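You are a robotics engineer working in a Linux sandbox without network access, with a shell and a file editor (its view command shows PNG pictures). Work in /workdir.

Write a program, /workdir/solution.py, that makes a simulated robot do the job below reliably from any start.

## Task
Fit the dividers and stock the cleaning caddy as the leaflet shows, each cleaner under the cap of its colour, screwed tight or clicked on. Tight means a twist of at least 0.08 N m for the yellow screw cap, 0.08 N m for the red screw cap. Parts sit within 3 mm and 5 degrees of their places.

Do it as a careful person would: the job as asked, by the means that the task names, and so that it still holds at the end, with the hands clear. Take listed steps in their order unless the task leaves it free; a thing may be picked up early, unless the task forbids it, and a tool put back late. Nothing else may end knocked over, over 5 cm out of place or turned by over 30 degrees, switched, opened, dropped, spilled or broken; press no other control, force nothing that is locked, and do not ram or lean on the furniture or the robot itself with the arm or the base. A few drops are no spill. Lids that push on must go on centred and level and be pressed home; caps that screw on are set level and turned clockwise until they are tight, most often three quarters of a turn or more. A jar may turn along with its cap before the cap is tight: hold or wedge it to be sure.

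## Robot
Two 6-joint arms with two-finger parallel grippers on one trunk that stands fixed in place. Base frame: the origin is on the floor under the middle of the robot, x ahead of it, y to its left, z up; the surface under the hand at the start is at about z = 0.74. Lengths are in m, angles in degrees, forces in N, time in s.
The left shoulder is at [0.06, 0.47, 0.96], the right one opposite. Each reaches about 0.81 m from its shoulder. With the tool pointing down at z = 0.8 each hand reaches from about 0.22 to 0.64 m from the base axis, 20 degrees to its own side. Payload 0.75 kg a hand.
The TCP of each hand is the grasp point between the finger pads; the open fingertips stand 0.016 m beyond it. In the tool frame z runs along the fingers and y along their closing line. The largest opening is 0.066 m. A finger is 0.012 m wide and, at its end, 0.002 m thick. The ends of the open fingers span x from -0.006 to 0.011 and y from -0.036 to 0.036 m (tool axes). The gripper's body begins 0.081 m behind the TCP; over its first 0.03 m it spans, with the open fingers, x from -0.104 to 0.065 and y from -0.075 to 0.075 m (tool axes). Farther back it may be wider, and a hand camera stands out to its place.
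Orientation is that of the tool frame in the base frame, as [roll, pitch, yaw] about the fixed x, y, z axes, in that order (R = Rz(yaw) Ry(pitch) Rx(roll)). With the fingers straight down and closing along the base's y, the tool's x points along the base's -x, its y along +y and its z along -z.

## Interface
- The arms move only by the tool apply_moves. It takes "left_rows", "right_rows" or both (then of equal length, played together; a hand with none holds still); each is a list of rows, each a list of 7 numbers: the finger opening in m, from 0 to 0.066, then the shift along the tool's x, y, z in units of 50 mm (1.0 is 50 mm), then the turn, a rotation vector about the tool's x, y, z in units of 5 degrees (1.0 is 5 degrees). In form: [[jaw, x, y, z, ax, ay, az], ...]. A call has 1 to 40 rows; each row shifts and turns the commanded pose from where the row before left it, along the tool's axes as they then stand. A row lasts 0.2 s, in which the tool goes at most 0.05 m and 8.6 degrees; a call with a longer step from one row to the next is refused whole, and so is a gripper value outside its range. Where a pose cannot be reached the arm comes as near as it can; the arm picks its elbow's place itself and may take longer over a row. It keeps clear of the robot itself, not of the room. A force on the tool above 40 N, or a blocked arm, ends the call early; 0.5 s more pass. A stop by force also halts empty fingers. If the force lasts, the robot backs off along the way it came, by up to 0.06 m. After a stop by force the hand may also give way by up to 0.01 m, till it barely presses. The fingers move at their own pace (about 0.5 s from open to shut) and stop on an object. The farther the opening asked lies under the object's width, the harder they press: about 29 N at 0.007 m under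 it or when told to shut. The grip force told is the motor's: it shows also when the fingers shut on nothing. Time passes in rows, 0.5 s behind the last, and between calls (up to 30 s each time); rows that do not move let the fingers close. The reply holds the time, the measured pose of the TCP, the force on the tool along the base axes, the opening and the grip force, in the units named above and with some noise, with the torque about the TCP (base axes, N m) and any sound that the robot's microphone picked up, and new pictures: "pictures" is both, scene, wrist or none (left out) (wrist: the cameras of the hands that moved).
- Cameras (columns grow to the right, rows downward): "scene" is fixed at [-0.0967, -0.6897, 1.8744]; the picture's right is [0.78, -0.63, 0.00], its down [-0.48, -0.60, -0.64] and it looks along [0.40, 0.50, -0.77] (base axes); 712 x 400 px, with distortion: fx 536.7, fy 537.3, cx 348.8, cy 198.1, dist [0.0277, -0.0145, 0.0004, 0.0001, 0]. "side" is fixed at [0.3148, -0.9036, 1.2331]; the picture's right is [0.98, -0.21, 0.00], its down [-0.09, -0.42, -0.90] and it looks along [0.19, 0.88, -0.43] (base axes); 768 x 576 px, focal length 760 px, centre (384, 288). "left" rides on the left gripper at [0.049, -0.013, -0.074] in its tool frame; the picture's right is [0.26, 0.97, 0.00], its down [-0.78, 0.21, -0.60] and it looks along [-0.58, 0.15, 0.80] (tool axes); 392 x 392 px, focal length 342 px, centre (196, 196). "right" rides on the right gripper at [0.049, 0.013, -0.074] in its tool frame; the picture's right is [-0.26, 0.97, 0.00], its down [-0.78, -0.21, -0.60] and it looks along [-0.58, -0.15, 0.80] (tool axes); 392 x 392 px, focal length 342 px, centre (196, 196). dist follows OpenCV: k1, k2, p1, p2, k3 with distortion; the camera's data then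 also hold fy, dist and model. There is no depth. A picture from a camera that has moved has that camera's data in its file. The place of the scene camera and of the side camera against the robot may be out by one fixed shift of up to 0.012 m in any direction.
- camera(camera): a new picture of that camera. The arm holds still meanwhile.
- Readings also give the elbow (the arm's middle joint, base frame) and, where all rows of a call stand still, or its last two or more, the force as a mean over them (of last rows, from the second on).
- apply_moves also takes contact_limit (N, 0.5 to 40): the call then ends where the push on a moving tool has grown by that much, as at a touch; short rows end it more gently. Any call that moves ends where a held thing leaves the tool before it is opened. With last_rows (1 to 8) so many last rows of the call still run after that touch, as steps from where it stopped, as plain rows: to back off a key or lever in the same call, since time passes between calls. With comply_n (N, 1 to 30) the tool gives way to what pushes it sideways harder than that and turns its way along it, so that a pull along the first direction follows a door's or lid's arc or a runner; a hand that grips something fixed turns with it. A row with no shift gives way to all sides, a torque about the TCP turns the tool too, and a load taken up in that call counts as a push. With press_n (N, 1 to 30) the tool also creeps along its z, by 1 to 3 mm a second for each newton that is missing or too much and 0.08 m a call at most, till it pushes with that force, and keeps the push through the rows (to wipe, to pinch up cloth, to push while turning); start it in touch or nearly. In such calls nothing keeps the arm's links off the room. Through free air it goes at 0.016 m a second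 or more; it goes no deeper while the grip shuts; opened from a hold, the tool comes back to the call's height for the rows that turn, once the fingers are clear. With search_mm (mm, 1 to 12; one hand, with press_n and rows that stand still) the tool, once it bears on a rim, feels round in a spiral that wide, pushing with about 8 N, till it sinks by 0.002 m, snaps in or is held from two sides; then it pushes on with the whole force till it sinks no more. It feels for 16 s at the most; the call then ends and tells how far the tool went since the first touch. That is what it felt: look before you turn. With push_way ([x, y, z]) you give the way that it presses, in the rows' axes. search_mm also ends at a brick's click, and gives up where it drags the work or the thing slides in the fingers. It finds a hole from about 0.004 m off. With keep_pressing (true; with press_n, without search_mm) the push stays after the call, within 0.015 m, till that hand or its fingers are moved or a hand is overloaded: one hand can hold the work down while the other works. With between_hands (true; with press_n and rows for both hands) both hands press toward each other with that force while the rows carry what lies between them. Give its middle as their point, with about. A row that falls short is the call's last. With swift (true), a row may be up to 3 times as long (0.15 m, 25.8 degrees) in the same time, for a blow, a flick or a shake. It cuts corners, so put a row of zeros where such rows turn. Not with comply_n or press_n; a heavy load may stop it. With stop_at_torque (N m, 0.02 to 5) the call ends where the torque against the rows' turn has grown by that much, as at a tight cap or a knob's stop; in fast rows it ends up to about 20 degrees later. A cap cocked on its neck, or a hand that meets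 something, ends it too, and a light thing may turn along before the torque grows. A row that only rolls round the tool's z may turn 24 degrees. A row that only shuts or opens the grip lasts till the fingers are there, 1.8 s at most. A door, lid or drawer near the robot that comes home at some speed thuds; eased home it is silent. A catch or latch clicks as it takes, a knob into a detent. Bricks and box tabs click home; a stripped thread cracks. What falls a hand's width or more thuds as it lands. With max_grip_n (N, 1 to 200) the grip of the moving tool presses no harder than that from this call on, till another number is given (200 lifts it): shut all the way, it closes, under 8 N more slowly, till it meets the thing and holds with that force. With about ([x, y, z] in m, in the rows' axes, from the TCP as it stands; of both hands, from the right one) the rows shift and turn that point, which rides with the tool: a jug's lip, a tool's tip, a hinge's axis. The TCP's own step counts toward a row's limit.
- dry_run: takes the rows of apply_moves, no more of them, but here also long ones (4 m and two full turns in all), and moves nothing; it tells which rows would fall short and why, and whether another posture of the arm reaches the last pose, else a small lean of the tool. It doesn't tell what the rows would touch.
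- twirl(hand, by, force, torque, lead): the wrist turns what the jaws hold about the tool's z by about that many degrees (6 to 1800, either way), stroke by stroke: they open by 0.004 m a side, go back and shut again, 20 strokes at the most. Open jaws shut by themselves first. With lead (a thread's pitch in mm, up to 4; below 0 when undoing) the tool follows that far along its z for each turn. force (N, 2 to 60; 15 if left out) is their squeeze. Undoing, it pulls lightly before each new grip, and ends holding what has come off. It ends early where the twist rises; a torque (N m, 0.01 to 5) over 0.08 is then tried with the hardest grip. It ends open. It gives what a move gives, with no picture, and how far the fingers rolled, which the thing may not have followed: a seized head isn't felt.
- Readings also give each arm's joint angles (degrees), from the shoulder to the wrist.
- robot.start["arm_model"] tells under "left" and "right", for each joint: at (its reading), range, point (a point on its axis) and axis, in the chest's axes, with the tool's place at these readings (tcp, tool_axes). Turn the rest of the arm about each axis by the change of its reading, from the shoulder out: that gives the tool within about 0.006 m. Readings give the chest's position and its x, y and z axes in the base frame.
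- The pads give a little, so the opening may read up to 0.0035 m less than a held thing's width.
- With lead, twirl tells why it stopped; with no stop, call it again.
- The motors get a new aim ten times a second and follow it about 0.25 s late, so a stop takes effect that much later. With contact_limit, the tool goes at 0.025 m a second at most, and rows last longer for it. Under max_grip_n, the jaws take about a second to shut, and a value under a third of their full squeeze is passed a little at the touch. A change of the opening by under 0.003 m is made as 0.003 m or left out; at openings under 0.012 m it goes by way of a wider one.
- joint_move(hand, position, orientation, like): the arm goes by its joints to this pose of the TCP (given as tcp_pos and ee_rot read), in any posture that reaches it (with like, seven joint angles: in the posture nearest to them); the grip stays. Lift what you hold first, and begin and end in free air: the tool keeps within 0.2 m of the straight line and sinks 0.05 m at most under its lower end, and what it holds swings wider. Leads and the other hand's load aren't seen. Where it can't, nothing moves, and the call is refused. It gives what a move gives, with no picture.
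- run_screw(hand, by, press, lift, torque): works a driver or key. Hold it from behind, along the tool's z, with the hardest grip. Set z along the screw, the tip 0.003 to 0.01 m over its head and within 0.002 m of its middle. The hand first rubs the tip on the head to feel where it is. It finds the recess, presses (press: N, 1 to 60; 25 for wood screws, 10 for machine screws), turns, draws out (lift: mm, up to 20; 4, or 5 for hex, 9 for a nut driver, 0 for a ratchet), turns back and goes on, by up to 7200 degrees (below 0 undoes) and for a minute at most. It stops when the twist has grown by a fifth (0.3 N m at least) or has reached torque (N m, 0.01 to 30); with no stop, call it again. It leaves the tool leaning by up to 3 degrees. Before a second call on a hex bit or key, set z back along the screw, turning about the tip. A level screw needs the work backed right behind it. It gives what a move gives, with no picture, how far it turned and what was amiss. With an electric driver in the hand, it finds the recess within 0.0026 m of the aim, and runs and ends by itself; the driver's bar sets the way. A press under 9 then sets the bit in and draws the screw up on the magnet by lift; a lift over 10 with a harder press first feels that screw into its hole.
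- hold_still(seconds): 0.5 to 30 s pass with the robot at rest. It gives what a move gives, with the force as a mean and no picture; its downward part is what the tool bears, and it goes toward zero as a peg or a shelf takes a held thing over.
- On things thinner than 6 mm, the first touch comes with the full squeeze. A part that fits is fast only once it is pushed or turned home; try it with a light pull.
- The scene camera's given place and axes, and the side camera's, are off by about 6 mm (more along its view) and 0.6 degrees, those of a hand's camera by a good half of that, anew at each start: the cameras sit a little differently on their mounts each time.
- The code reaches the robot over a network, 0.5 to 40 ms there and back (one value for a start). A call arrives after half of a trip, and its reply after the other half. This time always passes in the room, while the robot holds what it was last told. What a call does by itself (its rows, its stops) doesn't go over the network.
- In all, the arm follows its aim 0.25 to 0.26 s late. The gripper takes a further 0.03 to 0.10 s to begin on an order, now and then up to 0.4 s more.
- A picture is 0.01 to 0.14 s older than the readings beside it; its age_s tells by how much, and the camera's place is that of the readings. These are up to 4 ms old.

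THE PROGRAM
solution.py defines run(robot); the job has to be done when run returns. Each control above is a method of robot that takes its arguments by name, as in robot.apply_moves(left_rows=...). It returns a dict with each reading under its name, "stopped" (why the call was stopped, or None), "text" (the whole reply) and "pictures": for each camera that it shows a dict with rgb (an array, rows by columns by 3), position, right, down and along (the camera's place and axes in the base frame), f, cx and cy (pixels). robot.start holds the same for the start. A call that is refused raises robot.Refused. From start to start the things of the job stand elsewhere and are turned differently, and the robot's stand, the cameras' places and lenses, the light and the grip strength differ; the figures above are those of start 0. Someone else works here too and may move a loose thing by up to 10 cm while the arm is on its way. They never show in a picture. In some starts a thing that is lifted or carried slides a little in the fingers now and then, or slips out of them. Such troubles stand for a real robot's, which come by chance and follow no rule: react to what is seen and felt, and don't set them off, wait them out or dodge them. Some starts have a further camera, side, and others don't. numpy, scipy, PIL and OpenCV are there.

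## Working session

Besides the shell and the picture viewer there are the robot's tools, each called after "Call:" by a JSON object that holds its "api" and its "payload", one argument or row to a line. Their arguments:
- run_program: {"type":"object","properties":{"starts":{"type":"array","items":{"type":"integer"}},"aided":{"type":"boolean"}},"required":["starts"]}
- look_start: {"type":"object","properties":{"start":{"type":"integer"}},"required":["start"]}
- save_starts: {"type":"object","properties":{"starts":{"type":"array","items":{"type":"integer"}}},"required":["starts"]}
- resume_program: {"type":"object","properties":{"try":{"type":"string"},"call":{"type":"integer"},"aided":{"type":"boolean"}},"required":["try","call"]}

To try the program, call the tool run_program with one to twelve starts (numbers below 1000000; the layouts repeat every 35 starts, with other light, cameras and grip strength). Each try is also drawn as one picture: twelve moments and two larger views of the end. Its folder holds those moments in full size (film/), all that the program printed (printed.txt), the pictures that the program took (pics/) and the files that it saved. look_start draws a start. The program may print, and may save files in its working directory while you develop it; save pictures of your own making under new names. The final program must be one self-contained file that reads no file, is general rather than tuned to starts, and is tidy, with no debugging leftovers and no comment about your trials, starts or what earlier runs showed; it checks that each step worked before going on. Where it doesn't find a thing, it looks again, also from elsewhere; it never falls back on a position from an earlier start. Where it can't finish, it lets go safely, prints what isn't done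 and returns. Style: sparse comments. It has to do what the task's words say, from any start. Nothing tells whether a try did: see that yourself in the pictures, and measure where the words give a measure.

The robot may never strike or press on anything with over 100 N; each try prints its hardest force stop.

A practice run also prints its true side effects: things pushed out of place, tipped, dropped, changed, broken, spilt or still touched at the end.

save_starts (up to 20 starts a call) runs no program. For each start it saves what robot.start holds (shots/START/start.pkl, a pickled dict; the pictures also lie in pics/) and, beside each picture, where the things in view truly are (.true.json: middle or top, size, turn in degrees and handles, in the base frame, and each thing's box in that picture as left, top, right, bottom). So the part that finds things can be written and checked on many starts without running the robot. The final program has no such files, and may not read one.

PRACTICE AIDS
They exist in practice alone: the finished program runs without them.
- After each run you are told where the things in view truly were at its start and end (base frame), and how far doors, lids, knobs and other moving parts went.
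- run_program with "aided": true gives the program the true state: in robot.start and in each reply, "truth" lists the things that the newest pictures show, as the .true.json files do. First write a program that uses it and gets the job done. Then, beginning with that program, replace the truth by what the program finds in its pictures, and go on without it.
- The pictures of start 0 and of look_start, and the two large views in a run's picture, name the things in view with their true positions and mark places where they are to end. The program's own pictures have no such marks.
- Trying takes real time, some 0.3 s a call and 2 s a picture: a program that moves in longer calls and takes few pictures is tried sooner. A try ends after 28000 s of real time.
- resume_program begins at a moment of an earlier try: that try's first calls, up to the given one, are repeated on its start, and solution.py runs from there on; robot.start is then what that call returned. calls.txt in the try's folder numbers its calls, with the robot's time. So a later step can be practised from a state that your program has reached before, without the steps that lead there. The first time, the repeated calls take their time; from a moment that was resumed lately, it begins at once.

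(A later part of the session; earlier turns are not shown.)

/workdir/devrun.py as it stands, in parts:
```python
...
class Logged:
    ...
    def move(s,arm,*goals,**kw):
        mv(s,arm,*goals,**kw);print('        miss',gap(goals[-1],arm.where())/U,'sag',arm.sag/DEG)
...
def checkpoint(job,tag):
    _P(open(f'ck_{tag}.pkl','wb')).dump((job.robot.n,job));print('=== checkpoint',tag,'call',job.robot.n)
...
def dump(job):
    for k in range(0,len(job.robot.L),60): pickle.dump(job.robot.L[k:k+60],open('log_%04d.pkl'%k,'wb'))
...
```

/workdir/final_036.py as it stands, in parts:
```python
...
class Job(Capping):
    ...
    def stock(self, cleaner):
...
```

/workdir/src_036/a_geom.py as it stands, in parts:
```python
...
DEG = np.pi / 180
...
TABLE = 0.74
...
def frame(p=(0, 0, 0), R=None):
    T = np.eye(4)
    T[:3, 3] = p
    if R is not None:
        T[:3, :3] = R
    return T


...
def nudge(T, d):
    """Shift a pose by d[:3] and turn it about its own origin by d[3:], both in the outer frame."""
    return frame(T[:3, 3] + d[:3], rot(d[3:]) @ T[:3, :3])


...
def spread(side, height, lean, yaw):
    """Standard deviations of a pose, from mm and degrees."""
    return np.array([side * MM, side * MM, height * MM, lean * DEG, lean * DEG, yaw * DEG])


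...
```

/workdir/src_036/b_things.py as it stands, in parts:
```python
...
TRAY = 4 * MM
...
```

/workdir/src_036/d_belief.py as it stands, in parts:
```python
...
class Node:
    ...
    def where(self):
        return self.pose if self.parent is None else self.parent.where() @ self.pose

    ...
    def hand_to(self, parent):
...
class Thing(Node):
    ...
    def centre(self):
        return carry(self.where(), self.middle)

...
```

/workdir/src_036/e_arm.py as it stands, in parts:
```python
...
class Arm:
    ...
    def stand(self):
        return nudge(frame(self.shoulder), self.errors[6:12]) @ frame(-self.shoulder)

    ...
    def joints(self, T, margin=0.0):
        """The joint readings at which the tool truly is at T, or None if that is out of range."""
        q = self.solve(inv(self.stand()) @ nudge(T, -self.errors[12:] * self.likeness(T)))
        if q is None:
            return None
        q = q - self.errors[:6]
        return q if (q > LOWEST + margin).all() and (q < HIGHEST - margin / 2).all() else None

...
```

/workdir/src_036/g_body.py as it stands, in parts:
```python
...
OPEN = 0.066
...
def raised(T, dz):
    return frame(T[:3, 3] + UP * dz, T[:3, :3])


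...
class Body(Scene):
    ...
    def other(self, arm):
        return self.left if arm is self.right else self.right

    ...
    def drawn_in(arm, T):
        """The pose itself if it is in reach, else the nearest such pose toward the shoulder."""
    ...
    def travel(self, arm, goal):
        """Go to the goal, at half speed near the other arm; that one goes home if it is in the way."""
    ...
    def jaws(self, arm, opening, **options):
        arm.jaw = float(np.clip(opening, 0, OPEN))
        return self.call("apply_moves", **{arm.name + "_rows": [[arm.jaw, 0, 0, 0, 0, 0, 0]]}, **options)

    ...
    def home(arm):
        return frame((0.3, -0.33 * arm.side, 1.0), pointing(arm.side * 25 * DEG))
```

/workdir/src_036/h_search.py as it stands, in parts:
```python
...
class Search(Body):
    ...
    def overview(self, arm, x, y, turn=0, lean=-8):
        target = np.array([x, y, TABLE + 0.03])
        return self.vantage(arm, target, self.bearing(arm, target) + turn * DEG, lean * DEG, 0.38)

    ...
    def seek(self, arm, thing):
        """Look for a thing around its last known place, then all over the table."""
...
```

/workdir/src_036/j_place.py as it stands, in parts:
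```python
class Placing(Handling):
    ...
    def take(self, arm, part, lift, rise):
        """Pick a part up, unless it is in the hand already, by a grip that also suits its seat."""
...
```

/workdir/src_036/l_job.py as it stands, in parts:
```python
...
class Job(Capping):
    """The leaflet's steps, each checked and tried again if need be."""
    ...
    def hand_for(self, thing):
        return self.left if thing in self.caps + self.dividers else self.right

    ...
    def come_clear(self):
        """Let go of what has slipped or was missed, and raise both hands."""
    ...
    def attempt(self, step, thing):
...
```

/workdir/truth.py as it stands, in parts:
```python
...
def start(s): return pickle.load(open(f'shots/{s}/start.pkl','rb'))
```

```bash
cd /workdir && cat mont.py; python3 mont.py runs/038_start3026 3 1.2 036_left 040_left 061_left 064_left 080_left 097_left; ls; cat devrun.py; cat x1.py; cat build.py; cat lib.py
```

```text
import sys
from PIL import Image, ImageDraw
def mont(files,out,cols=3,scale=1.0,crop=None):
    ims=[f if isinstance(f,Image.Image) else Image.open(f).convert('RGB') for f in files]
    if crop: ims=[i.crop(crop) for i in ims]
    ims=[i.resize((int(i.width*scale),int(i.height*scale)),Image.BICUBIC) for i in ims]
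    w=max(i.width for i in ims);h=max(i.height for i in ims)
    W=Image.new('RGB',(w*min(cols,len(ims)),h*((len(ims)+cols-1)//cols)))
    for k,(i,f) in enumerate(zip(ims,files)):
        if isinstance(f,str): ImageDraw.Draw(i).text((3,3),f.split('/')[-1],fill=(255,0,255))
        W.paste(i,(w*(k%cols),h*(k//cols)))
    W.save(out)
if __name__=='__main__':
    import glob
    d=sys.argv[1];cols=int(sys.argv[2]);sc=float(sys.argv[3])
    fs=[f for a in sys.argv[4:] for f in sorted(glob.glob(f'{d}/pics/{a}*.png'))]
    mont(fs,'v/m.png',cols,sc)
__pycache__
at.py
build.py
cal.py
calposes.pkl
cams.py
dev.py
devrun.py
dims.json
dry.py
ed.py
final_033.py
final_035.py
final_036.py
g.sh
judge.py
kin.py
lib.py
lint.py
models0.py
mont.py
ov.py
p1.py
pics
pv.py
quiet.txt
rec.py
runs
s.sh
shadow.py
shots
solution.py
src
src_020
src_026
src_027
src_028
src_029
src_030
src_031
src_032
src_033
src_034
src_035
src_036
start0
t1.py
t10.py
t11.py
t12.py
t13.py
t14.py
t15.py
t16.py
t17.py
t18.py
t19.py
t2.py
t20.py
t21.py
t22.py
t23.py
t24.py
t25.py
t26.py
t27.py
t28.py
t29.py
t3.py
t30.py
t31.py
t32.py
t33.py
t34.py
t35.py
t36.py
t37.py
t38.py
t39.py
t4.py
t40.py
t41.py
t42.py
t43.py
t44.py
t5.py
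t6.py
t7.py
t8.py
t9.py
top.py
truth.py
v
views.py
x1.py
x2.py
x3.py
x4.py
import pickle,time,os,sys
from PIL import Image,ImageDraw
np.set_printoptions(suppress=True,linewidth=200,formatter={'float':lambda x:'%6.2f'%x})
U=np.repeat([MM,DEG],3)
_src=open('/workdir/lib.py').read();exec(_src[_src.index('def tname'):_src.index('class _U')])
class Logged:
    def __init__(s,robot,n=0): s.robot=robot;s.start=robot.start;s.Refused=robot.Refused;s.n=n;s.L=[('start',{},robot.start)];s.last=robot.start;s.truth={};s.note(robot.start)
    def note(s,r):
        s.last=r
    def __getattr__(s,name):
        def f(**kw):
            r=getattr(s.robot,name)(**kw);s.n+=1;s.L.append((name,kw,r));s.note(r)
            odd=[l for l in r['text'].split('\n') if l and not l.startswith(('left_','right_','chest','t:')) and 'joints allow' not in l and not(name=='camera' and 'png' in l)]
            if name!='camera':
                odd=[l for l in odd if not l.startswith(('stops so far','stopped:'))]
                hs=[h for h in('left','right') if h+'_rows' in kw or kw.get('hand')==h]
                print(f"[{s.n}] {r['t']:.0f}s",name if name!='apply_moves' else max(len(kw.get(h+'_rows',())) for h in hs),{k:v for k,v in kw.items() if 'rows' not in k and name!='joint_move' and k!='max_grip_n'} or '',*[f"{h[0]} {r[h+'_tcp_pos']} w{r[h+'_grip_width']} g{r[h+'_grasp_force']} F{r[h+'_contact_force']}" for h in hs],r['stopped'] or '',odd or '')
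            return r
        return f
def instrument(cls):
    obs,mv=cls.observe,cls.move
    def observe(s,arm,pic,things,focus):
        sh=obs(s,arm,pic,things,focus);print(f'   [{s.robot.n}] {arm.name} sees',' '.join(f"{t.name.replace(' ','_')[:10]}:{v:.2f}" for t,v in sh.items()))
        if SAVE:
            im=overlay(s,arm,pic,1.25);ImageDraw.Draw(im).text((3,3),f'{s.robot.n} {arm.name}',fill=(255,0,0));os.makedirs('ov',exist_ok=True);im.save(f'ov/{s.robot.n:03d}{arm.name[0]}.jpg',quality=90)
        return sh
    def move(s,arm,*goals,**kw):
        mv(s,arm,*goals,**kw);print('        miss',gap(goals[-1],arm.where())/U,'sag',arm.sag/DEG)
    cls.observe,cls.move=observe,move
SAVE=True
class _P(pickle.Pickler):
    def persistent_id(s,o):
        if isinstance(o,type) and globals().get(o.__name__) is o and o.__module__==_P.__module__: return o.__name__
        if isinstance(o,Logged): return 'None'
class _U(pickle.Unpickler):
    def persistent_load(s,n): return globals().get(n)
def checkpoint(job,tag):
    _P(open(f'ck_{tag}.pkl','wb')).dump((job.robot.n,job));print('=== checkpoint',tag,'call',job.robot.n)
def restore(robot,path):
    n,job=_U(open('/workdir/runs/'+path,'rb')).load();job.robot=Logged(robot,n);return job
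def dump(job):
    for k in range(0,len(job.robot.L),60): pickle.dump(job.robot.L[k:k+60],open('log_%04d.pkl'%k,'wb'))
def tr(job,*names):
    if 'truth' not in job.robot.start: return
    r=job.robot.robot.camera(camera='scene');job.robot.n+=1;job.robot.L.append(('camera',{},r))
    for t in r.get('truth',()):
        if any(n in t['name'] for n in names): print('      TRUE',*[v if k in('name','centre') else f'{k}={v}' for k,v in t.items() if k not in('box','size','handles')])

def judge(job):
    if 'truth' not in job.robot.start: return
    T={}
    for c in('scene','left','right'):
        r=job.robot.robot.camera(camera=c);job.robot.n+=1;job.robot.L.append(('camera',{},r))
        for t in r.get('truth',()): T[(t['name'],tuple(t['centre']))]=t
    c=[t for t in T.values() if 'caddy' in t['name']][0];F=standing(*c['centre'][:2],TABLE,c['yaw']*DEG)
    print('JUDGE caddy',c['centre'],c['yaw'],'est',job.caddy.centre(),heading(job.caddy.where())/DEG)
    for t in T.values():
        p=carry(inv(F),t['centre'])/MM
        if norm(p[:2])<130 and t is not c: print('JUDGE  %-18s'%t['name'],p,'yaw',int(wrap(t['yaw']-c['yaw'],360)),'tilt',t['tilt'],'foot',round((t['foot_top_z'][0]-TABLE)/MM))
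_attempt=Job.attempt
def attempt(s,step,thing):
    out=sys.stdout
    if step.__name__=='prepare': sys.stdout=open('quiet.txt','w')
    ok=_attempt(s,step,thing);sys.stdout=out
    print('===',step.__name__,thing.name,ok,'call',s.robot.n,'t',[r['t'] for _,_,r in s.robot.L if 't' in r][-1])
    return ok
Job.attempt=attempt
def run(robot):
    instrument(Job);job=Job(Logged(robot))
    try:
        undone=job.work();judge(job);print('UNDONE',undone)
    finally: dump(job)
import glob,sys
def source(debug=True):
    s='\n\n'.join(open(f).read().rstrip()+'\n' for f in sorted(glob.glob('/workdir/src/*.py')))
    return s if debug else '\n'.join(l for l in s.split('\n') if not l.endswith('# dbg'))
if __name__=='__main__':
    s=source(len(sys.argv)>1)
    for extra in sys.argv[1:]: s+='\n\n'+open(extra).read()
    open('/workdir/solution.py','w').write(s);compile(s,'solution.py','exec');print(len(s.split('\n')),'lines')
import glob,pickle,time,sys
import os
for _f in sorted(glob.glob('/workdir/'+os.environ.get('SRC','src')+'/*.py')): exec(compile(open(_f).read(),_f,'exec'))
import truth as TR
from PIL import Image
from mont import mont
np.set_printoptions(suppress=True,linewidth=200,formatter={'float':lambda x:'%6.2f'%x})
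U=np.repeat([MM,DEG],3)
def tname(n):
    w=n.split()
    if n=='cleaning caddy': return 'caddy'
    if w[-1] in('cap','lid'): return w[0]+' cap'
    return n
def true_pose(things,thing):
    c=[t for t in things if thing.name.startswith(tname(t['name']))]
    if not c: return None
    t=min(c,key=lambda t:np.linalg.norm(np.array(t['centre'])-thing.centre()))
    return t
def errs(sc,things):
    for th in sc.known():
        t=true_pose(things,th)
        if t is None: continue
        per={'caddy':np.pi,'divider':np.pi,'bottle':np.pi/2}.get(th.kind)
        print('   %-16s'%th.name,(th.centre()-t['centre'])/MM,'%5.1f'%(wrap(heading(th.where())-t['yaw']*DEG,per)/DEG if per else 0),'sd',np.sqrt(np.diag(sc.belief.P)[th.slots])/U)
def overlay(sc,arm,pic,scale=1.5,things=None):
    im=cv2.resize(pic.rgb,None,fx=scale,fy=scale,interpolation=cv2.INTER_CUBIC);C=arm.camera.where()
    arm.fingers.solids=finger_shapes(round(arm.width,4),True)
    for th in (things or sc.known())+[arm.fingers]:
        if th.pose is None: continue
        o=Outline(pic,th,inv(C)@th.where(),sc.pieces(C,th))
        if len(o.uv)==0: continue
        off,w=o.search(pic,3);good=((abs(off)<1.1)&(w>.08)).any(1)
        for uv,g in zip(o.uv,good): cv2.circle(im,tuple(int(x) for x in ((uv+.5)*scale-.5)*8),8,(255,0,255) if g else (0,255,255),-1,8,3)
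    return Image.fromarray(im)
class Replay:
    Refused=KeyError
    def __init__(s,L): s.L=L;s.start=L[0][2];s.n=0
    def __getattr__(s,name):
        def f(**kw):
            s.n+=1;assert s.L[s.n][0]==name,(s.n,name,s.L[s.n][0]);return s.L[s.n][2]
        return f
def load_log(d): return sum((pickle.load(open(f,'rb')) for f in sorted(glob.glob(d+'/log*.pkl'))),[])
def truth_of(L):
    T={}
    for _,_,r in L:
        for t in r.get('truth',()): T[(t['name'],round(t['centre'][0],2) if t['name']=='short divider' else 0)]=t
    return list(T.values())
class _U(pickle.Unpickler):
    def persistent_load(s,n): return globals().get(n)
def load_ck(path): return _U(open('/workdir/runs/'+path,'rb')).load()
def load_at(run,n): return _U(open(f'/workdir/v/at_{run}_{n}.pkl','rb')).load()
```

View /workdir/v/m.png

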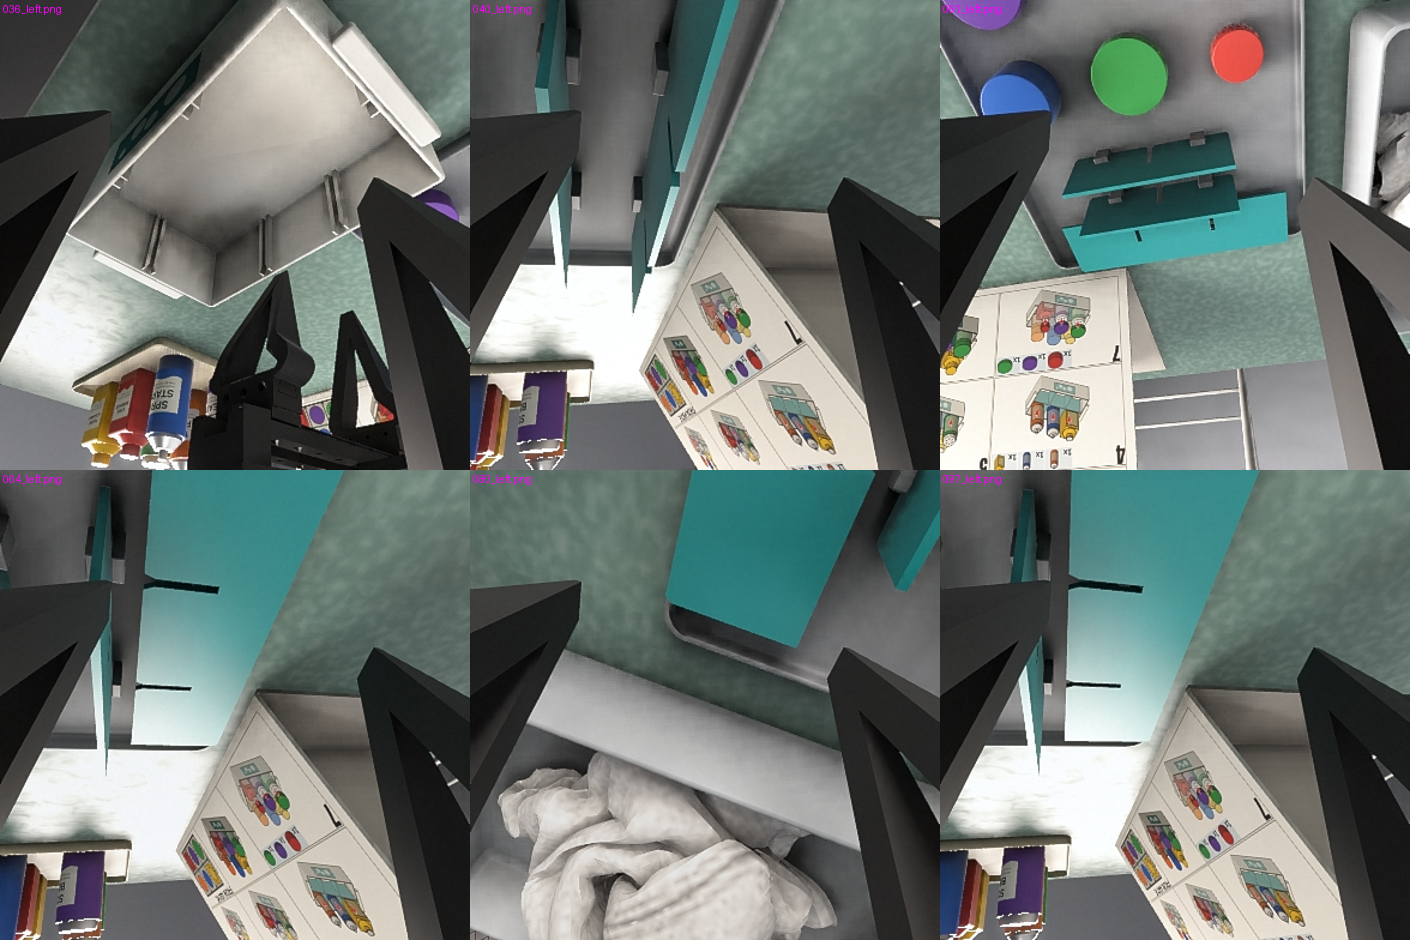

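```bash
cd /workdir
cat dry.py; cat at.py; cat x4.py; cat ed.py g.sh s.sh; wc -l src/*; grep -n "# dbg" src/* | cut -c1-170
```

```text
# python3 dry.py starts... : the whole job on perfect kinematics and sight; reports near misses
from lib import *
import io,contextlib,collections
class Fake:
    Refused=KeyError
class Dry(Job):
    def survey(s):
        T=TR.truth(s.n);T=list(T.values()) if isinstance(T,dict) else T;shorts=sorted([t for t in T if t['name'].startswith('short')],key=lambda t:-t['centre'][0])
        for th in s.things:
            t=shorts[int(th.name[-1])-1] if th.name.startswith('short') else [t for t in T if tname(t['name'])==th.name][0]
            th.pose=standing(*t['centre'][:2],t['foot_top_z'][0],t['yaw']*DEG)
        s.label_known=True;s.rack.pose=standing(*s.dividers[1].pose[:3,3],np.pi/2)
        for k in range(4): s.follow({arm:s.way_to(arm,s.overview(arm,*SURVEY[arm.name][k])) for arm in s.arms})
    def follow(s,paths,free=True):
        who=[f for f in (sys._getframe(k).f_code.co_name for k in (1,2,3))]
        n=max(map(len,paths.values()));s.rows+=n+3
        for k in range(n):
            for arm,path in paths.items(): arm.q=path[min(k,len(path)-1)];arm.read=arm.chain(arm.q)[0];arm.width=arm.width if arm.held else arm.jaw
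            for arm in paths:
                o=s.other(arm);pts=carry(arm.where(),np.vstack([hand_skin(round(arm.width,3)),s.load_skin(arm,0.01)]));loc=carry(inv(o.where()),pts)
                d=min(x.distance(loc) for x in finger_shapes(round(o.width,3),False)+GRIPPER)
                if d<0.015: print('NEAR',s.step,arm.name,k,n,round(d*1e3),'balls %.0f'%(s.apart(arm,arm.where())/MM),arm.where()[:3,3],o.where()[:3,3])
                if d<0.015: s.notes[(s.step,'ARM',arm.name,*who)]=min(round(d*1e3),s.notes.get((s.step,'ARM',arm.name,*who),99))
                if 'travel' in who or who[0]=='fetch_caddy':
                    d=s.room(pts,s.load_of(arm))
                    if d<0.004 and 'centre' not in s.step: s.notes[(s.step,'THING',arm.name,*who)]=min(round(d*1e3),s.notes.get((s.step,'THING',arm.name,*who),99))
        for arm in paths:
            if norm(arm.where()[:3,3]-s.home(arm)[:3,3])<0.01 and who[1] in('bring','post'): s.notes[(s.step,'HOME',arm.name,*who)]=0
    def take_aim(s,arm): pass
    def shoot(s,arm): s.shots+=1
    def observe(s,arm,pic,things,focus):
        for t in s.things: t.doubted=False
        return {t:1 for t in s.things}
    def seek(s,arm,thing): s.travel(arm,s.overview(arm,*thing.centre()[:2]));s.observe(0,0,0,0)
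    def slide_tray(s,shift):
        for t in [t for t in s.loose(s.caps) if t.pose[2,3]>.742]: t.pose=frame(shift)@t.pose
        Job.slide_tray(s,shift)
    def pick(s,arm,thing,grip,lift): s.w=grip.width;Job.pick(s,arm,thing,grip,lift)
    def jaws(s,arm,opening,**k): arm.jaw=min(opening,OPEN);arm.width=arm.jaw or s.w
    def press(s,*a): s.heard='snap';Job.press(s,*a)
    def call(s,control,**k):
        s.left.width=0.043;s.move(s.left,s.left.where()@frame(R=about(2,STROKE)));return {'stopped':'torque asked'}
    def attempt(s,step,thing): s.step=step.__name__+' '+thing.name;return Job.attempt(s,step,thing)
import lib;lib.tr=lambda *a:None
for n in map(int,sys.argv[1:]):
    r=Fake();r.start=TR.start(n);job=Dry(r);job.n=n;job.notes={};job.rows=job.shots=0;t0=time.time();out=io.StringIO()
    with contextlib.redirect_stdout(out): undone=job.work()
    open(f'v/dry{n}.txt','w').write(out.getvalue())
    print(n,undone[:1],'rows',job.rows,'shots',job.shots,'%.0fs'%(time.time()-t0),[l for l in out.getvalue().split('\n') if 'trouble' in l][:3])
    for k,v in job.notes.items(): print('    ',*k,v)
# python3 at.py RUN SRCDIR calls... : pickles the job's state just before each of these calls -> v/at_RUN_N.pkl
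import glob,sys,pickle,io,contextlib
for _f in sorted(glob.glob(sys.argv[2]+'/*.py')): exec(compile(open(_f).read(),_f,'exec'))
exec(open('devrun.py').read());SAVE=False
_l=open('lib.py').read();exec(_l[_l.index('class Replay'):_l.index('def truth_of')])
if os.environ.get("X"): exec(open(os.environ["X"]).read())
d=glob.glob('runs/'+sys.argv[1]+'*')[0];L=load_log(d);want=list(map(int,sys.argv[3:]))
class R2(Replay):
    def __getattr__(s,name):
        if s.n+1 in want: _P(open(f'v/at_{sys.argv[1]}_{s.n+1}.pkl','wb')).dump(job)
        if s.n+1>=max(want): sys.exit()
        return Replay.__getattr__(s,name)
job=Job(Logged(R2(L)))
with contextlib.redirect_stdout(io.StringIO()): job.work()
# tests of the recoveries: the program's own belief is falsified
_attempt,_take,_grips=Job.attempt,Job.take,Job.grips
SHIFT={('fetch_caddy','caddy'):(0.03,-0.08,20),('stock','blue can'):(-0.07,0.05,0),('stock','green shaker'):(-0.03,-0.02,0),('stock','red bottle'):(-0.02,0.09,35),
       ('click_on','green cap'):(0.06,0.06,0),('screw_on','yellow cap'):(-0.025,0.02,0)}
def attempt(s,step,thing):
    out=sys.stdout
    if step.__name__=='prepare': sys.stdout=open('quiet.txt','w')
    d=SHIFT.get((step.__name__,thing.name))
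    if d: thing.pose=nudge(thing.pose,np.array([d[0],d[1],0,0,0,d[2]*DEG]));print('TEST belief shifted',thing.name,d)
    ok=_attempt(s,step,thing);sys.stdout=out
    print('===',step.__name__,thing.name,ok,'call',s.robot.n,'t',[r['t'] for _,_,r in s.robot.L if 't' in r][-1])
    return ok
DONE=[]
def take(s,arm,part,lift,rise):
    _take(s,arm,part,lift,rise)
    if part is s.dividers[1] and not DONE:
        DONE.append(1);keep,old=BENCH.copy(),s.caddy.pose
        BENCH[:]=standing(0.35,-0.055,TABLE,-70*DEG);s.fetch_caddy(s.caddy);BENCH[:]=keep
        s.caddy.put(old,spread(1,0.2,0.1,0.5));print('TEST caddy moved');s.travel(s.right,s.home(s.right))
def grips(s,arm,thing):
    return [g for g in _grips(s,arm,thing) if thing.name!='red cap' or tilt(g.tool)>18*DEG]
Job.attempt,Job.take,Job.grips=attempt,take,grips
def run(robot):
    instrument(Job);job=Job(Logged(robot))
    try:
        undone=job.work();judge(job);print('UNDONE',undone)
    finally: dump(job)
def sub(f,a,b,n=1):
    s=open('/workdir/src/'+f).read(); assert s.count(a)==n,(f,a,s.count(a)); open('/workdir/src/'+f,'w').write(s.replace(a,b))
#!/bin/bash
grep -E "^===.*False|trouble|slipped|meet|heard|stopped|UNDONE|Error|${2:-xxxx}" runs/$1*/printed.txt | cut -c1-${3:-200}
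#!/bin/bash
# s.sh RUN from to [width]
awk -v a=$2 -v b=$3 'match($0,/^ *\[[0-9]+\]/){s=substr($0,RSTART,RLENGTH);gsub(/[^0-9]/,"",s);n=s+0} n>=a&&n<=b' runs/$1*/printed.txt | grep -v "^        miss\|joint_move" | sed 's/  */ /g' | cut -c1-${4:-170}
   124 src/a_geom.py
    81 src/b_things.py
   239 src/c_pic.py
   106 src/d_belief.py
   151 src/e_arm.py
   291 src/f_scene.py
   276 src/g_body.py
   117 src/h_search.py
   193 src/i_handle.py
   133 src/j_place.py
   142 src/k_caps.py
   309 src/l_job.py
  2162 total
src/f_scene.py:3:DEBUG = False  # dbg
src/f_scene.py:120:            print('   refit',thing.name,'%.2f -> %.2f'%(poor.share,fit.share),fit.step/U)  # dbg
src/f_scene.py:252:            if DEBUG: print('      ',thing.name,thing.pose[:3,3],'share %.2f n %d shown %.2f fill %.2f merit %.2f'%(fit.share,fit.points,shown,fill,mer
src/i_handle.py:187:            print('     pressed',force,gap(tool,arm.where())/U)  # dbg
src/j_place.py:72:        print('   post az %.0f dip %.0f dist %.2f'%(np.arctan2(side[1],side[0])/DEG,np.arcsin(self.sides[-1][2])/DEG,norm(side)))  # dbg
src/j_place.py:91:            print('grip',part.name,grip.point/MM,'cost %.0f'%grip.cost,Rotation.from_matrix((part.where()@grip.tool)[:3,:3]).as_euler('xyz',degrees=True
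src/j_place.py:110:            print('   off',off/U)  # dbg
src/j_place.py:127:            print('   down',self.off(cleaner,cleaner.seat)/U)  # dbg
src/k_caps.py:42:            print('   set on',off/U); tr(self,cap.paint)  # dbg
src/k_caps.py:65:            print('   sits',off/U); tr(self,cap.paint)  # dbg
src/l_job.py:38:            print('   caddy room',max(r[0] for r in routes))  # dbg
src/l_job.py:106:                print('   off',self.off(divider,divider.seat)/U)  # dbg
src/l_job.py:113:            print('   END off',self.off(divider,divider.seat)/U)  # dbg
src/l_job.py:135:        print('   END off',cleaner.name,off/U)  # dbg
src/l_job.py:150:                print('   in',self.off(cleaner,cleaner.seat)/U)  # dbg
src/l_job.py:154:        self.centred(cleaner, MM)  # dbg
src/l_job.py:248:                tr(self,thing.name.split()[0])  # dbg
```

```bash
cd /workdir && cat > x5.py <<'E'
# data for fallen things: the dev program lets things go on purpose, then takes views
def drop(job,arm,thing,rng):
    T=arm.where()
    if thing in job.dividers:
        far=rng.random()<0.4
        if far: job.move(arm,job.drawn_in(arm,raised(T,0.04)));T=arm.where()
        d=np.array([-rng.uniform(0.08,0.2),-rng.uniform(0,0.05),0]) if far else np.array([-rng.uniform(0,0.012),rng.uniform(-.005,.005),0])
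        job.move(arm,job.drawn_in(arm,nudge(T,np.r_[d,0,0,rng.uniform(-1,1)*(0.4 if far else 0.1)])))
    else:
        k=job.cleaners.index(thing);p=np.array([[.45,-.1],[.3,-.3],[.6,-.1],[.34,-.45],[.45,-.2],[.53,-.38]][k])
        job.travel(arm,frame((*p,T[2,3]+0.01),T[:3,:3]));T=arm.where()
        for _ in range(20):
            a=rng.uniform(0,6.3);G=nudge(T,np.r_[0,0,-0.02,np.cos(a)*.55,np.sin(a)*.55,0])
            if arm.joints(G,3*DEG) is not None: break
        job.move(arm,G)
    job.jaws(arm,OPEN);arm.held=None;thing.hand_to(None);job.stand(thing,TABLE+TRAY,spread(10,2,.2,10))
def run(robot):
    job=Job(Logged(robot));rng=np.random.default_rng(int(abs(robot.start['left_tcp_pos'][0])*1e4))
    job.attempt(job.prepare,job.caddy);job.attempt(job.fetch_caddy,job.caddy)
    for thing in job.dividers+job.cleaners:
        arm=job.hand_for(thing)
        try:
            job.travel(job.other(arm),job.home(job.other(arm)))
            if thing in job.dividers and thing is not job.dividers[0]: job.seek(arm,thing)
            job.take(arm,thing,0.04,0.08);drop(job,arm,thing,rng);job.come_clear()
        except Trouble as t:
            print('trouble',t);job.come_clear();continue
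        tag=thing.name.replace(' ','_');r=job.robot.camera(camera='scene');tt=[t for t in r['truth'] if thing.name.startswith(t['name'])]
        c=thing.centre()
        if tt and thing in job.cleaners: c=tt[0]['centre']
        checkpoint(job,tag);V=[]
        for turn in (0,40,-40):
            job.travel(arm,job.overview(arm,*c[:2],turn));V.append(job.robot.camera(camera=arm.name))
        pickle.dump((V,r['truth']),open(f'views_{tag}.pkl','wb'));print('DROP',tag,[(t['centre'],t['yaw'],t['tilt']) for t in tt])
        thing.pose=None
E
python3 build.py devrun.py x5.py
```

```text
2283 lines
```

Call:
{"api": "run_program", "payload": {
  "starts": [3026,3010,3042],
  "aided": true
}}

```text
start 3026: the program ran to its end; ended at 302 s after 234 calls; force stops 1, the hardest at 40 N; side effects: none; picture: runs/039_start3026/film.png
truly, at the start (base frame, m): cleaning caddy middle [0.52, -0.143, 0.771], turned -175.0 degrees; long divider middle [0.668, 0.17, 0.772], turned -90.0 degrees; short divider middle [0.628, 0.17, 0.772], turned -90.0 degrees; short divider middle [0.588, 0.17, 0.772], turned -90.0 degrees; yellow bottle middle [0.492, -0.455, 0.8], turned -90.0 degrees; blue can middle [0.492, -0.295, 0.807], turned -90.0 degrees; orange can middle [0.588, -0.375, 0.807], turned -90.0 degrees; green shaker middle [0.588, -0.455, 0.792], turned -90.0 degrees; purple shaker middle [0.588, -0.295, 0.792], turned -90.0 degrees; red bottle middle [0.492, -0.375, 0.8], turned -90.0 degrees; yellow screw cap middle [0.439, 0.185, 0.753], turned -148.0 degrees; blue spray cap middle [0.526, 0.092, 0.76], turned -90.0 degrees; orange spray cap middle [0.448, 0.248, 0.76], turned -90.0 degrees; green shaker lid middle [0.526, 0.17, 0.751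], turned -90.0 degrees; purple shaker lid middle [0.448, 0.092, 0.751], turned -90.0 degrees; red screw cap middle [0.526, 0.248, 0.753], turned -90.0 degrees
truly, at the end (base frame, m): cleaning caddy middle [0.298, 0.034, 0.771], turned -88.0 degrees; long divider middle [0.598, 0.195, 0.772], turned -87.0 degrees; short divider middle [0.588, 0.195, 0.772], turned -87.0 degrees; short divider middle [0.549, 0.187, 0.772], turned -87.0 degrees; yellow bottle middle [0.509, -0.112, 0.796], turned -78.0 degrees; blue can middle [0.318, -0.252, 0.803], turned -69.0 degrees; orange can middle [0.312, -0.443, 0.803], turned -94.0 degrees; green shaker middle [0.588, -0.455, 0.792], turned -90.0 degrees; purple shaker middle [0.459, -0.159, 0.788], turned -106.0 degrees; red bottle middle [0.533, -0.388, 0.771], turned -89.0 degrees; yellow screw cap middle [0.399, 0.196, 0.753], turned -145.0 degrees; blue spray cap middle [0.488, 0.112, 0.76], turned -87.0 degrees; orange spray cap middle [0.405, 0.259, 0.76], turned -87.0 degrees; green shaker lid middle [0.485, 0.187, 0.751], turned -87.0 degrees; purple shaker lid middle [0.413, 0.104, 0.751], turned -86.0 degrees; red screw cap middle [0.481, 0.265, 0.753], turned -87.0 degrees
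 w0.0655 g0.1 F[-0.4, 0.3, -2.8]  
[197] 262s joint_move  l [0.298, 0.3341, 1.0327] w0.0655 g0.0 F[0.7, -0.1, -0.7]  
[198] 262s 1  l [0.298, 0.334, 1.0327] w0.0655 g0.1 F[-0.3, 0.1, -0.8]  
[199] 263s 1  r [0.4528, -0.1987, 0.8563] w0.0658 g0.0 F[3.4, 2.4, -1.1]  
[200] 264s 4  r [0.4532, -0.1971, 0.9228] w0.0658 g0.0 F[0.3, 0.6, -3.0]  
[201] 265s joint_move  r [0.4526, -0.1964, 0.9232] w0.0658 g0.0 F[0.1, 0.5, 0.0]  
[202] 266s 1  r [0.4526, -0.1963, 0.9232] w0.0658 g0.1 F[0.5, 0.9, -0.3]  
=== checkpoint purple_shaker call 203
[204] 269s 10  r [0.3253, -0.195, 1.0257] w0.0658 g0.0 F[0.2, 0.7, -1.3]  
[206] 270s 5  r [0.386, -0.2714, 1.0213] w0.0658 g0.1 F[4.3, 3.3, 1.8]  
[208] 273s 10  r [0.328, -0.1015, 1.0233] w0.0658 g0.1 F[-3.2, -3.9, -1.7]  
DROP purple_shaker [([0.459, -0.159, 0.788], -106.0, 0)]
[210] 274s 1  l [0.2972, 0.3324, 0.9979] w0.0655 g0.1 F[1.2, 0.3, 1.4]  
grip red bottle [  0.00   0.00  75.00] cost 8 [-180.00   5.13 179.22]
[211] 277s 12  r [0.492, -0.3755, 0.8914] w0.0658 g0.0 F[1.1, -0.1, 2.2]  
[213] 278s 2  r [0.4911, -0.3727, 0.8782] w0.0658 g0.0 F[1.6, -0.8, 2.2]  
[214] 280s 7  r [0.4914, -0.3736, 0.8256] w0.0658 g0.0 F[0.6, 1.0, 1.2]  
[215] 281s 1  r [0.4913, -0.3739, 0.8253] w0.0518 g32.4 F[0.6, 0.9, 2.1]  
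[216] 282s 3  r [0.4896, -0.3729, 0.8633] w0.0518 g33.2 F[0.7, -0.3, -5.8]  
[217] 283s 2  r [0.5298, -0.3718, 0.8708] w0.0518 g33.2 F[-4.6, -0.1, -3.3]  
[218] 285s 7  r [0.5282, -0.3711, 0.8452] w0.0518 g32.9 F[-7.3, -2.8, -2.6]  
[219] 286s 1  r [0.5283, -0.373, 0.8463] w0.0661 g0.4 F[-5.6, -2.4, 0.6]  
[220] 287s 1  l [0.2972, 0.3327, 0.9953] w0.0655 g0.0 F[-0.7, 0.9, 1.6]  
[221] 288s 2  l [0.2957, 0.3321, 1.0285] w0.0655 g0.1 F[0.9, -0.6, -2.2]  
[222] 289s joint_move  l [0.2955, 0.3317, 1.029] w0.0655 g0.0 F[-0.5, 0.1, -0.4]  
[223] 289s 1  l [0.2955, 0.3317, 1.029] w0.0655 g0.1 F[-1.1, 0.7, 0.1]  
[224] 290s 1  r [0.5283, -0.373, 0.8464] w0.0658 g0.5 F[-5.9, -2.4, -0.1]  
[225] 291s 4  r [0.5271, -0.3733, 0.9066] w0.0658 g0.1 F[0.3, 0.1, -2.1]  
[226] 292s joint_move  r [0.5272, -0.3732, 0.9067] w0.0658 g0.0 F[2.5, 0.3, -0.1]  
[227] 293s 1  r [0.5272, -0.3732, 0.9067] w0.0658 g0.0 F[2.5, 0.1, -0.6]  
=== checkpoint red_bottle call 228
[229] 298s 20  r [0.3966, -0.3604, 1.0256] w0.0658 g0.1 F[4.8, 1.2, 1.5]  
[231] 299s 5  r [0.4153, -0.4541, 1.0218] w0.0658 g0.0 F[3.9, 0.3, 1.1]  
[233] 302s 10  r [0.4429, -0.2734, 1.0196] w0.0658 g0.0 F[-2.7, -0.8, -0.8]  
DROP red_bottle [([0.533, -0.388, 0.771], -89.0, 90)]

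start 3010: the program ran to its end; ended at 325 s after 268 calls; force stops 0; side effects: none; picture: runs/039_start3010/film.png
truly, at the start (base frame, m): cleaning caddy middle [0.539, -0.099, 0.771], turned 0.0 degrees; long divider middle [0.668, 0.17, 0.772], turned -90.0 degrees; short divider middle [0.628, 0.17, 0.772], turned -90.0 degrees; short divider middle [0.588, 0.17, 0.772], turned -90.0 degrees; yellow bottle middle [0.492, -0.455, 0.8], turned -90.0 degrees; blue can middle [0.492, -0.295, 0.807], turned -90.0 degrees; orange can middle [0.588, -0.375, 0.807], turned -90.0 degrees; green shaker middle [0.588, -0.455, 0.792], turned -90.0 degrees; purple shaker middle [0.588, -0.295, 0.792], turned -90.0 degrees; red bottle middle [0.492, -0.375, 0.8], turned -90.0 degrees; yellow screw cap middle [0.448, 0.17, 0.753], turned -90.0 degrees; blue spray cap middle [0.526, 0.092, 0.76], turned -90.0 degrees; orange spray cap middle [0.435, 0.338, 0.756], turned -67.0 degrees; green shaker lid middle [0.526, 0.17, 0.751], turned -90.0 degrees; purple shaker lid middle [0.448, 0.092, 0.751], turned -90.0 degrees; red screw cap middle [0.526, 0.248, 0.753], turned -90.0 degrees
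truly, at the end (base frame, m): cleaning caddy middle [0.298, 0.032, 0.771], turned -90.0 degrees; long divider middle [0.655, 0.165, 0.772], turned -90.0 degrees; short divider middle [0.606, 0.18, 0.761], turned -90.0 degrees; short divider middle [0.599, 0.191, 0.768], turned -90.0 degrees; yellow bottle middle [0.469, -0.095, 0.796], turned -15.0 degrees; blue can middle [0.308, -0.343, 0.803], turned -92.0 degrees; orange can middle [0.252, -0.365, 0.765], turned -130.0 degrees; green shaker middle [0.588, -0.455, 0.792], turned -90.0 degrees; purple shaker middle [0.477, -0.201, 0.767], turned -46.0 degrees; red bottle middle [0.478, -0.404, 0.8], turned -86.0 degrees; yellow screw cap middle [0.437, 0.17, 0.753], turned -90.0 degrees; blue spray cap middle [0.518, 0.093, 0.76], turned -90.0 degrees; orange spray cap middle [0.435, 0.338, 0.756], turned -67.0 degrees; green shaker lid middle [0.513, 0.171, 0.751], turned -90.0 degrees; purple shaker lid middle [0.437, 0.093, 0.751], turned -90.0 degrees; red screw cap middle [0.513, 0.249, 0.753], turned -89.0 degrees
 g0.1 F[-0.1, -0.7, -2.7]  
[231] 284s joint_move  l [0.2939, 0.3276, 1.0305] w0.0658 g0.1 F[2.7, -0.8, 0.7]  
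[232] 284s 1  l [0.2939, 0.3276, 1.0305] w0.0658 g0.0 F[2.5, -1.1, 1.2]  
[233] 285s 1  r [0.4429, -0.2017, 0.8502] w0.0661 g0.1 F[-1.1, -0.8, -0.5]  
[234] 286s 4  r [0.4436, -0.2024, 0.9098] w0.0661 g0.1 F[0.8, 0.5, -2.7]  
[235] 287s joint_move  r [0.4435, -0.2026, 0.9115] w0.0661 g0.0 F[-4.3, -4.4, -0.4]  
[236] 288s 1  r [0.4435, -0.2027, 0.9117] w0.0661 g0.1 F[-3.2, -2.3, -0.3]  
=== checkpoint purple_shaker call 237
[238] 292s 18  r [0.3297, -0.2435, 1.0252] w0.0661 g0.1 F[3.8, 3.6, 0.7]  
[240] 293s 5  r [0.3924, -0.3234, 1.0208] w0.0661 g0.0 F[-2.9, -1.5, -0.6]  
[242] 296s 10  r [0.3375, -0.1414, 1.0243] w0.0661 g0.0 F[-3.0, -2.7, -1.2]  
DROP purple_shaker [([0.477, -0.201, 0.767], -46.0, 90)]
[244] 297s 1  l [0.2933, 0.3262, 0.9991] w0.0658 g0.0 F[0.5, -0.5, 1.3]  
grip red bottle [  0.00   0.00  75.00] cost 2 [-179.95   0.05 179.76]
[245] 300s 12  r [0.4922, -0.3778, 0.8903] w0.0661 g0.1 F[1.1, -0.4, 0.9]  
[247] 301s 2  r [0.4932, -0.3753, 0.8769] w0.0661 g0.1 F[0.7, 0.7, 1.7]  
[248] 303s 7  r [0.4935, -0.3754, 0.8258] w0.0661 g0.0 F[0.2, 0.1, 0.8]  
[249] 304s 1  r [0.4936, -0.3756, 0.8249] w0.0514 g32.3 F[-0.7, -0.4, 9.7]  
[250] 305s 3  r [0.4927, -0.3753, 0.8625] w0.0514 g33.0 F[1.1, 0.9, -4.7]  
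[251] 306s 2  r [0.5271, -0.3804, 0.871] w0.0514 g32.8 F[-4.6, -1.0, -2.3]  
[252] 308s 7  r [0.5274, -0.3794, 0.8514] w0.0514 g32.4 F[-7.3, -1.3, -2.9]  
[253] 309s 1  r [0.5276, -0.38, 0.8532] w0.0658 g0.4 F[-6.4, -2.0, 0.0]  
[254] 310s 1  l [0.2934, 0.3263, 0.998] w0.0658 g0.0 F[0.0, -1.2, 2.2]  
[255] 311s 2  l [0.2924, 0.327, 1.0325] w0.0658 g0.0 F[0.5, 0.2, -2.5]  
[256] 311s joint_move  l [0.2921, 0.3269, 1.0334] w0.0658 g0.1 F[2.0, -1.3, -0.3]  
[257] 312s 1  l [0.2921, 0.3269, 1.0334] w0.0658 g0.0 F[1.7, -1.5, 0.4]  
[258] 313s 1  r [0.5276, -0.38, 0.8532] w0.0658 g0.8 F[-7.2, -2.2, -0.2]  
[259] 314s 5  r [0.5178, -0.3832, 0.9133] w0.0655 g0.0 F[0.8, -0.1, -2.1]  
[260] 315s joint_move  r [0.5178, -0.383, 0.9149] w0.0655 g0.1 F[2.5, -0.2, -0.6]  
[261] 316s 1  r [0.5179, -0.383, 0.9148] w0.0655 g0.1 F[3.4, 0.7, 0.2]  
=== checkpoint red_bottle call 262
[263] 321s 22  r [0.3279, -0.3819, 1.0282] w0.0655 g0.1 F[3.3, 1.8, 1.6]  
[265] 322s 5  r [0.3494, -0.4803, 1.019] w0.0655 g0.1 F[-0.8, 0.1, 0.8]  
[267] 325s 10  r [0.3748, -0.2929, 1.0222] w0.0655 g0.1 F[-3.1, -1.9, -1.0]  
DROP red_bottle [([0.478, -0.404, 0.8], -86.0, 0)]

start 3042: the program ran to its end; ended at 286 s after 224 calls; force stops 0; side effects: none; picture: runs/039_start3042/film.png
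truly, at the start (base frame, m): cleaning caddy middle [0.46, -0.081, 0.771], turned -18.0 degrees; long divider middle [0.668, 0.17, 0.772], turned -90.0 degrees; short divider middle [0.628, 0.17, 0.772], turned -90.0 degrees; short divider middle [0.588, 0.17, 0.772], turned -90.0 degrees; yellow bottle middle [0.492, -0.455, 0.8], turned -90.0 degrees; blue can middle [0.492, -0.295, 0.807], turned -90.0 degrees; orange can middle [0.588, -0.375, 0.807], turned -90.0 degrees; green shaker middle [0.588, -0.455, 0.792], turned -90.0 degrees; purple shaker middle [0.588, -0.295, 0.792], turned -90.0 degrees; red bottle middle [0.492, -0.375, 0.8], turned -90.0 degrees; yellow screw cap middle [0.448, 0.17, 0.753], turned -90.0 degrees; blue spray cap middle [0.526, 0.092, 0.76], turned -90.0 degrees; orange spray cap middle [0.427, 0.34, 0.756], turned 116.0 degrees; green shaker lid middle [0.526, 0.17, 0.751], turned -90.0 degrees; purple shaker lid middle [0.448, 0.092, 0.751], turned -90.0 degrees; red screw cap middle [0.526, 0.248, 0.753], turned -90.0 degrees
truly, at the end (base frame, m): cleaning caddy middle [0.295, 0.032, 0.771], turned -90.0 degrees; long divider middle [0.658, 0.174, 0.772], turned -88.0 degrees; short divider middle [0.594, 0.17, 0.768], turned -88.0 degrees; short divider middle [0.577, 0.173, 0.772], turned -88.0 degrees; yellow bottle middle [0.395, -0.115, 0.796], turned -108.0 degrees; blue can middle [0.492, -0.297, 0.807], turned -86.0 degrees; orange can middle [0.361, -0.451, 0.803], turned -103.0 degrees; green shaker middle [0.588, -0.455, 0.792], turned -90.0 degrees; purple shaker middle [0.426, -0.173, 0.788], turned -97.0 degrees; red bottle middle [0.514, -0.422, 0.771], turned 69.0 degrees; yellow screw cap middle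 [0.438, 0.168, 0.753], turned -89.0 degrees; blue spray cap middle [0.514, 0.093, 0.76], turned -88.0 degrees; orange spray cap middle [0.427, 0.34, 0.756], turned 116.0 degrees; green shaker lid middle [0.515, 0.171, 0.751], turned -89.0 degrees; purple shaker lid middle [0.44, 0.091, 0.751], turned -88.0 degrees; red screw cap middle [0.513, 0.249, 0.753], turned -90.0 degrees
86] w0.0657 g0.0 F[0.4, -0.2, -2.7]  
[187] 244s joint_move  l [0.2943, 0.3331, 1.0291] w0.0657 g0.0 F[-0.9, 0.6, -0.8]  
[188] 245s 1  l [0.2943, 0.3331, 1.0291] w0.0657 g0.1 F[-1.3, -0.3, -0.9]  
[189] 246s 1  r [0.4502, -0.2023, 0.8547] w0.0661 g0.0 F[-4.3, -1.1, 0.6]  
[190] 247s 4  r [0.4501, -0.202, 0.918] w0.0661 g0.0 F[0.4, 0.7, -2.1]  
[191] 248s joint_move  r [0.45, -0.2015, 0.9183] w0.0661 g0.1 F[2.6, 1.3, 0.3]  
[192] 249s 1  r [0.45, -0.2015, 0.9184] w0.0661 g0.0 F[3.3, 1.1, -0.7]  
=== checkpoint purple_shaker call 193
[194] 252s 12  r [0.2798, -0.2285, 1.0314] w0.0661 g0.1 F[2.5, 2.7, 1.4]  
[196] 253s 5  r [0.3452, -0.3017, 1.0218] w0.0661 g0.1 F[1.1, 1.2, 0.2]  
[198] 256s 10  r [0.2858, -0.1293, 1.0269] w0.0661 g0.1 F[-2.9, -4.2, -1.9]  
DROP purple_shaker [([0.426, -0.173, 0.788], -97.0, 0)]
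[200] 257s 1  l [0.2976, 0.3314, 0.9983] w0.0657 g0.2 F[0.6, -0.1, 1.0]  
grip red bottle [  0.00   0.00  75.00] cost 16 [-179.99  -0.06 -89.86]
[201] 261s 16  r [0.4911, -0.3758, 0.8929] w0.0661 g0.1 F[0.7, 0.1, 1.6]  
[203] 262s 2  r [0.4915, -0.376, 0.8762] w0.0661 g0.0 F[0.9, 1.1, 2.1]  
[204] 264s 7  r [0.4931, -0.3757, 0.8235] w0.0661 g0.0 F[0.2, 0.4, 1.6]  
[205] 265s 1  r [0.4931, -0.3757, 0.8232] w0.0521 g22.5 F[0.3, -0.3, 4.4]  
[206] 266s 3  r [0.493, -0.3757, 0.8619] w0.0521 g22.7 F[0.0, 0.1, -5.0]  
[207] 267s 2  r [0.5209, -0.3834, 0.8711] w0.0521 g22.8 F[-5.0, -1.9, -3.8]  
[208] 269s 7  r [0.524, -0.3839, 0.8527] w0.0521 g22.9 F[1.7, 0.0, -1.7]  
[209] 270s 1  r [0.5245, -0.3826, 0.8534] w0.0661 g0.1 F[1.0, 0.4, 0.4]  
[210] 271s 1  l [0.2974, 0.3317, 0.9968] w0.0657 g0.0 F[1.1, 0.4, 2.7]  
[211] 272s 2  l [0.2975, 0.3313, 1.0299] w0.0657 g0.0 F[0.9, 0.1, -2.3]  
[212] 273s joint_move  l [0.2976, 0.3314, 1.0305] w0.0657 g0.0 F[0.7, -0.5, 1.4]  
[213] 273s 1  l [0.2977, 0.3314, 1.0305] w0.0657 g0.0 F[0.5, -0.2, 1.6]  
[214] 274s 1  r [0.5245, -0.3826, 0.8534] w0.0661 g0.0 F[1.6, -0.9, 1.1]  
[215] 276s 5  r [0.5258, -0.3821, 0.9186] w0.0661 g0.1 F[-0.9, 0.0, -2.3]  
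[216] 276s joint_move  r [0.5263, -0.3818, 0.9192] w0.0661 g0.1 F[-0.7, 0.4, -1.4]  
[217] 277s 1  r [0.5263, -0.3818, 0.9192] w0.0661 g0.1 F[-0.6, -0.4, -0.2]  
=== checkpoint red_bottle call 218
[219] 281s 17  r [0.3648, -0.3874, 1.0308] w0.0661 g0.0 F[3.9, 0.9, -0.1]  
[221] 283s 5  r [0.3767, -0.4854, 1.0287] w0.0661 g0.1 F[4.2, 1.1, 1.7]  
[223] 286s 10  r [0.4205, -0.3067, 1.0272] w0.0661 g0.1 F[-3.2, -1.4, -1.0]  
DROP red_bottle [([0.514, -0.422, 0.771], 69.0, 90)]
```

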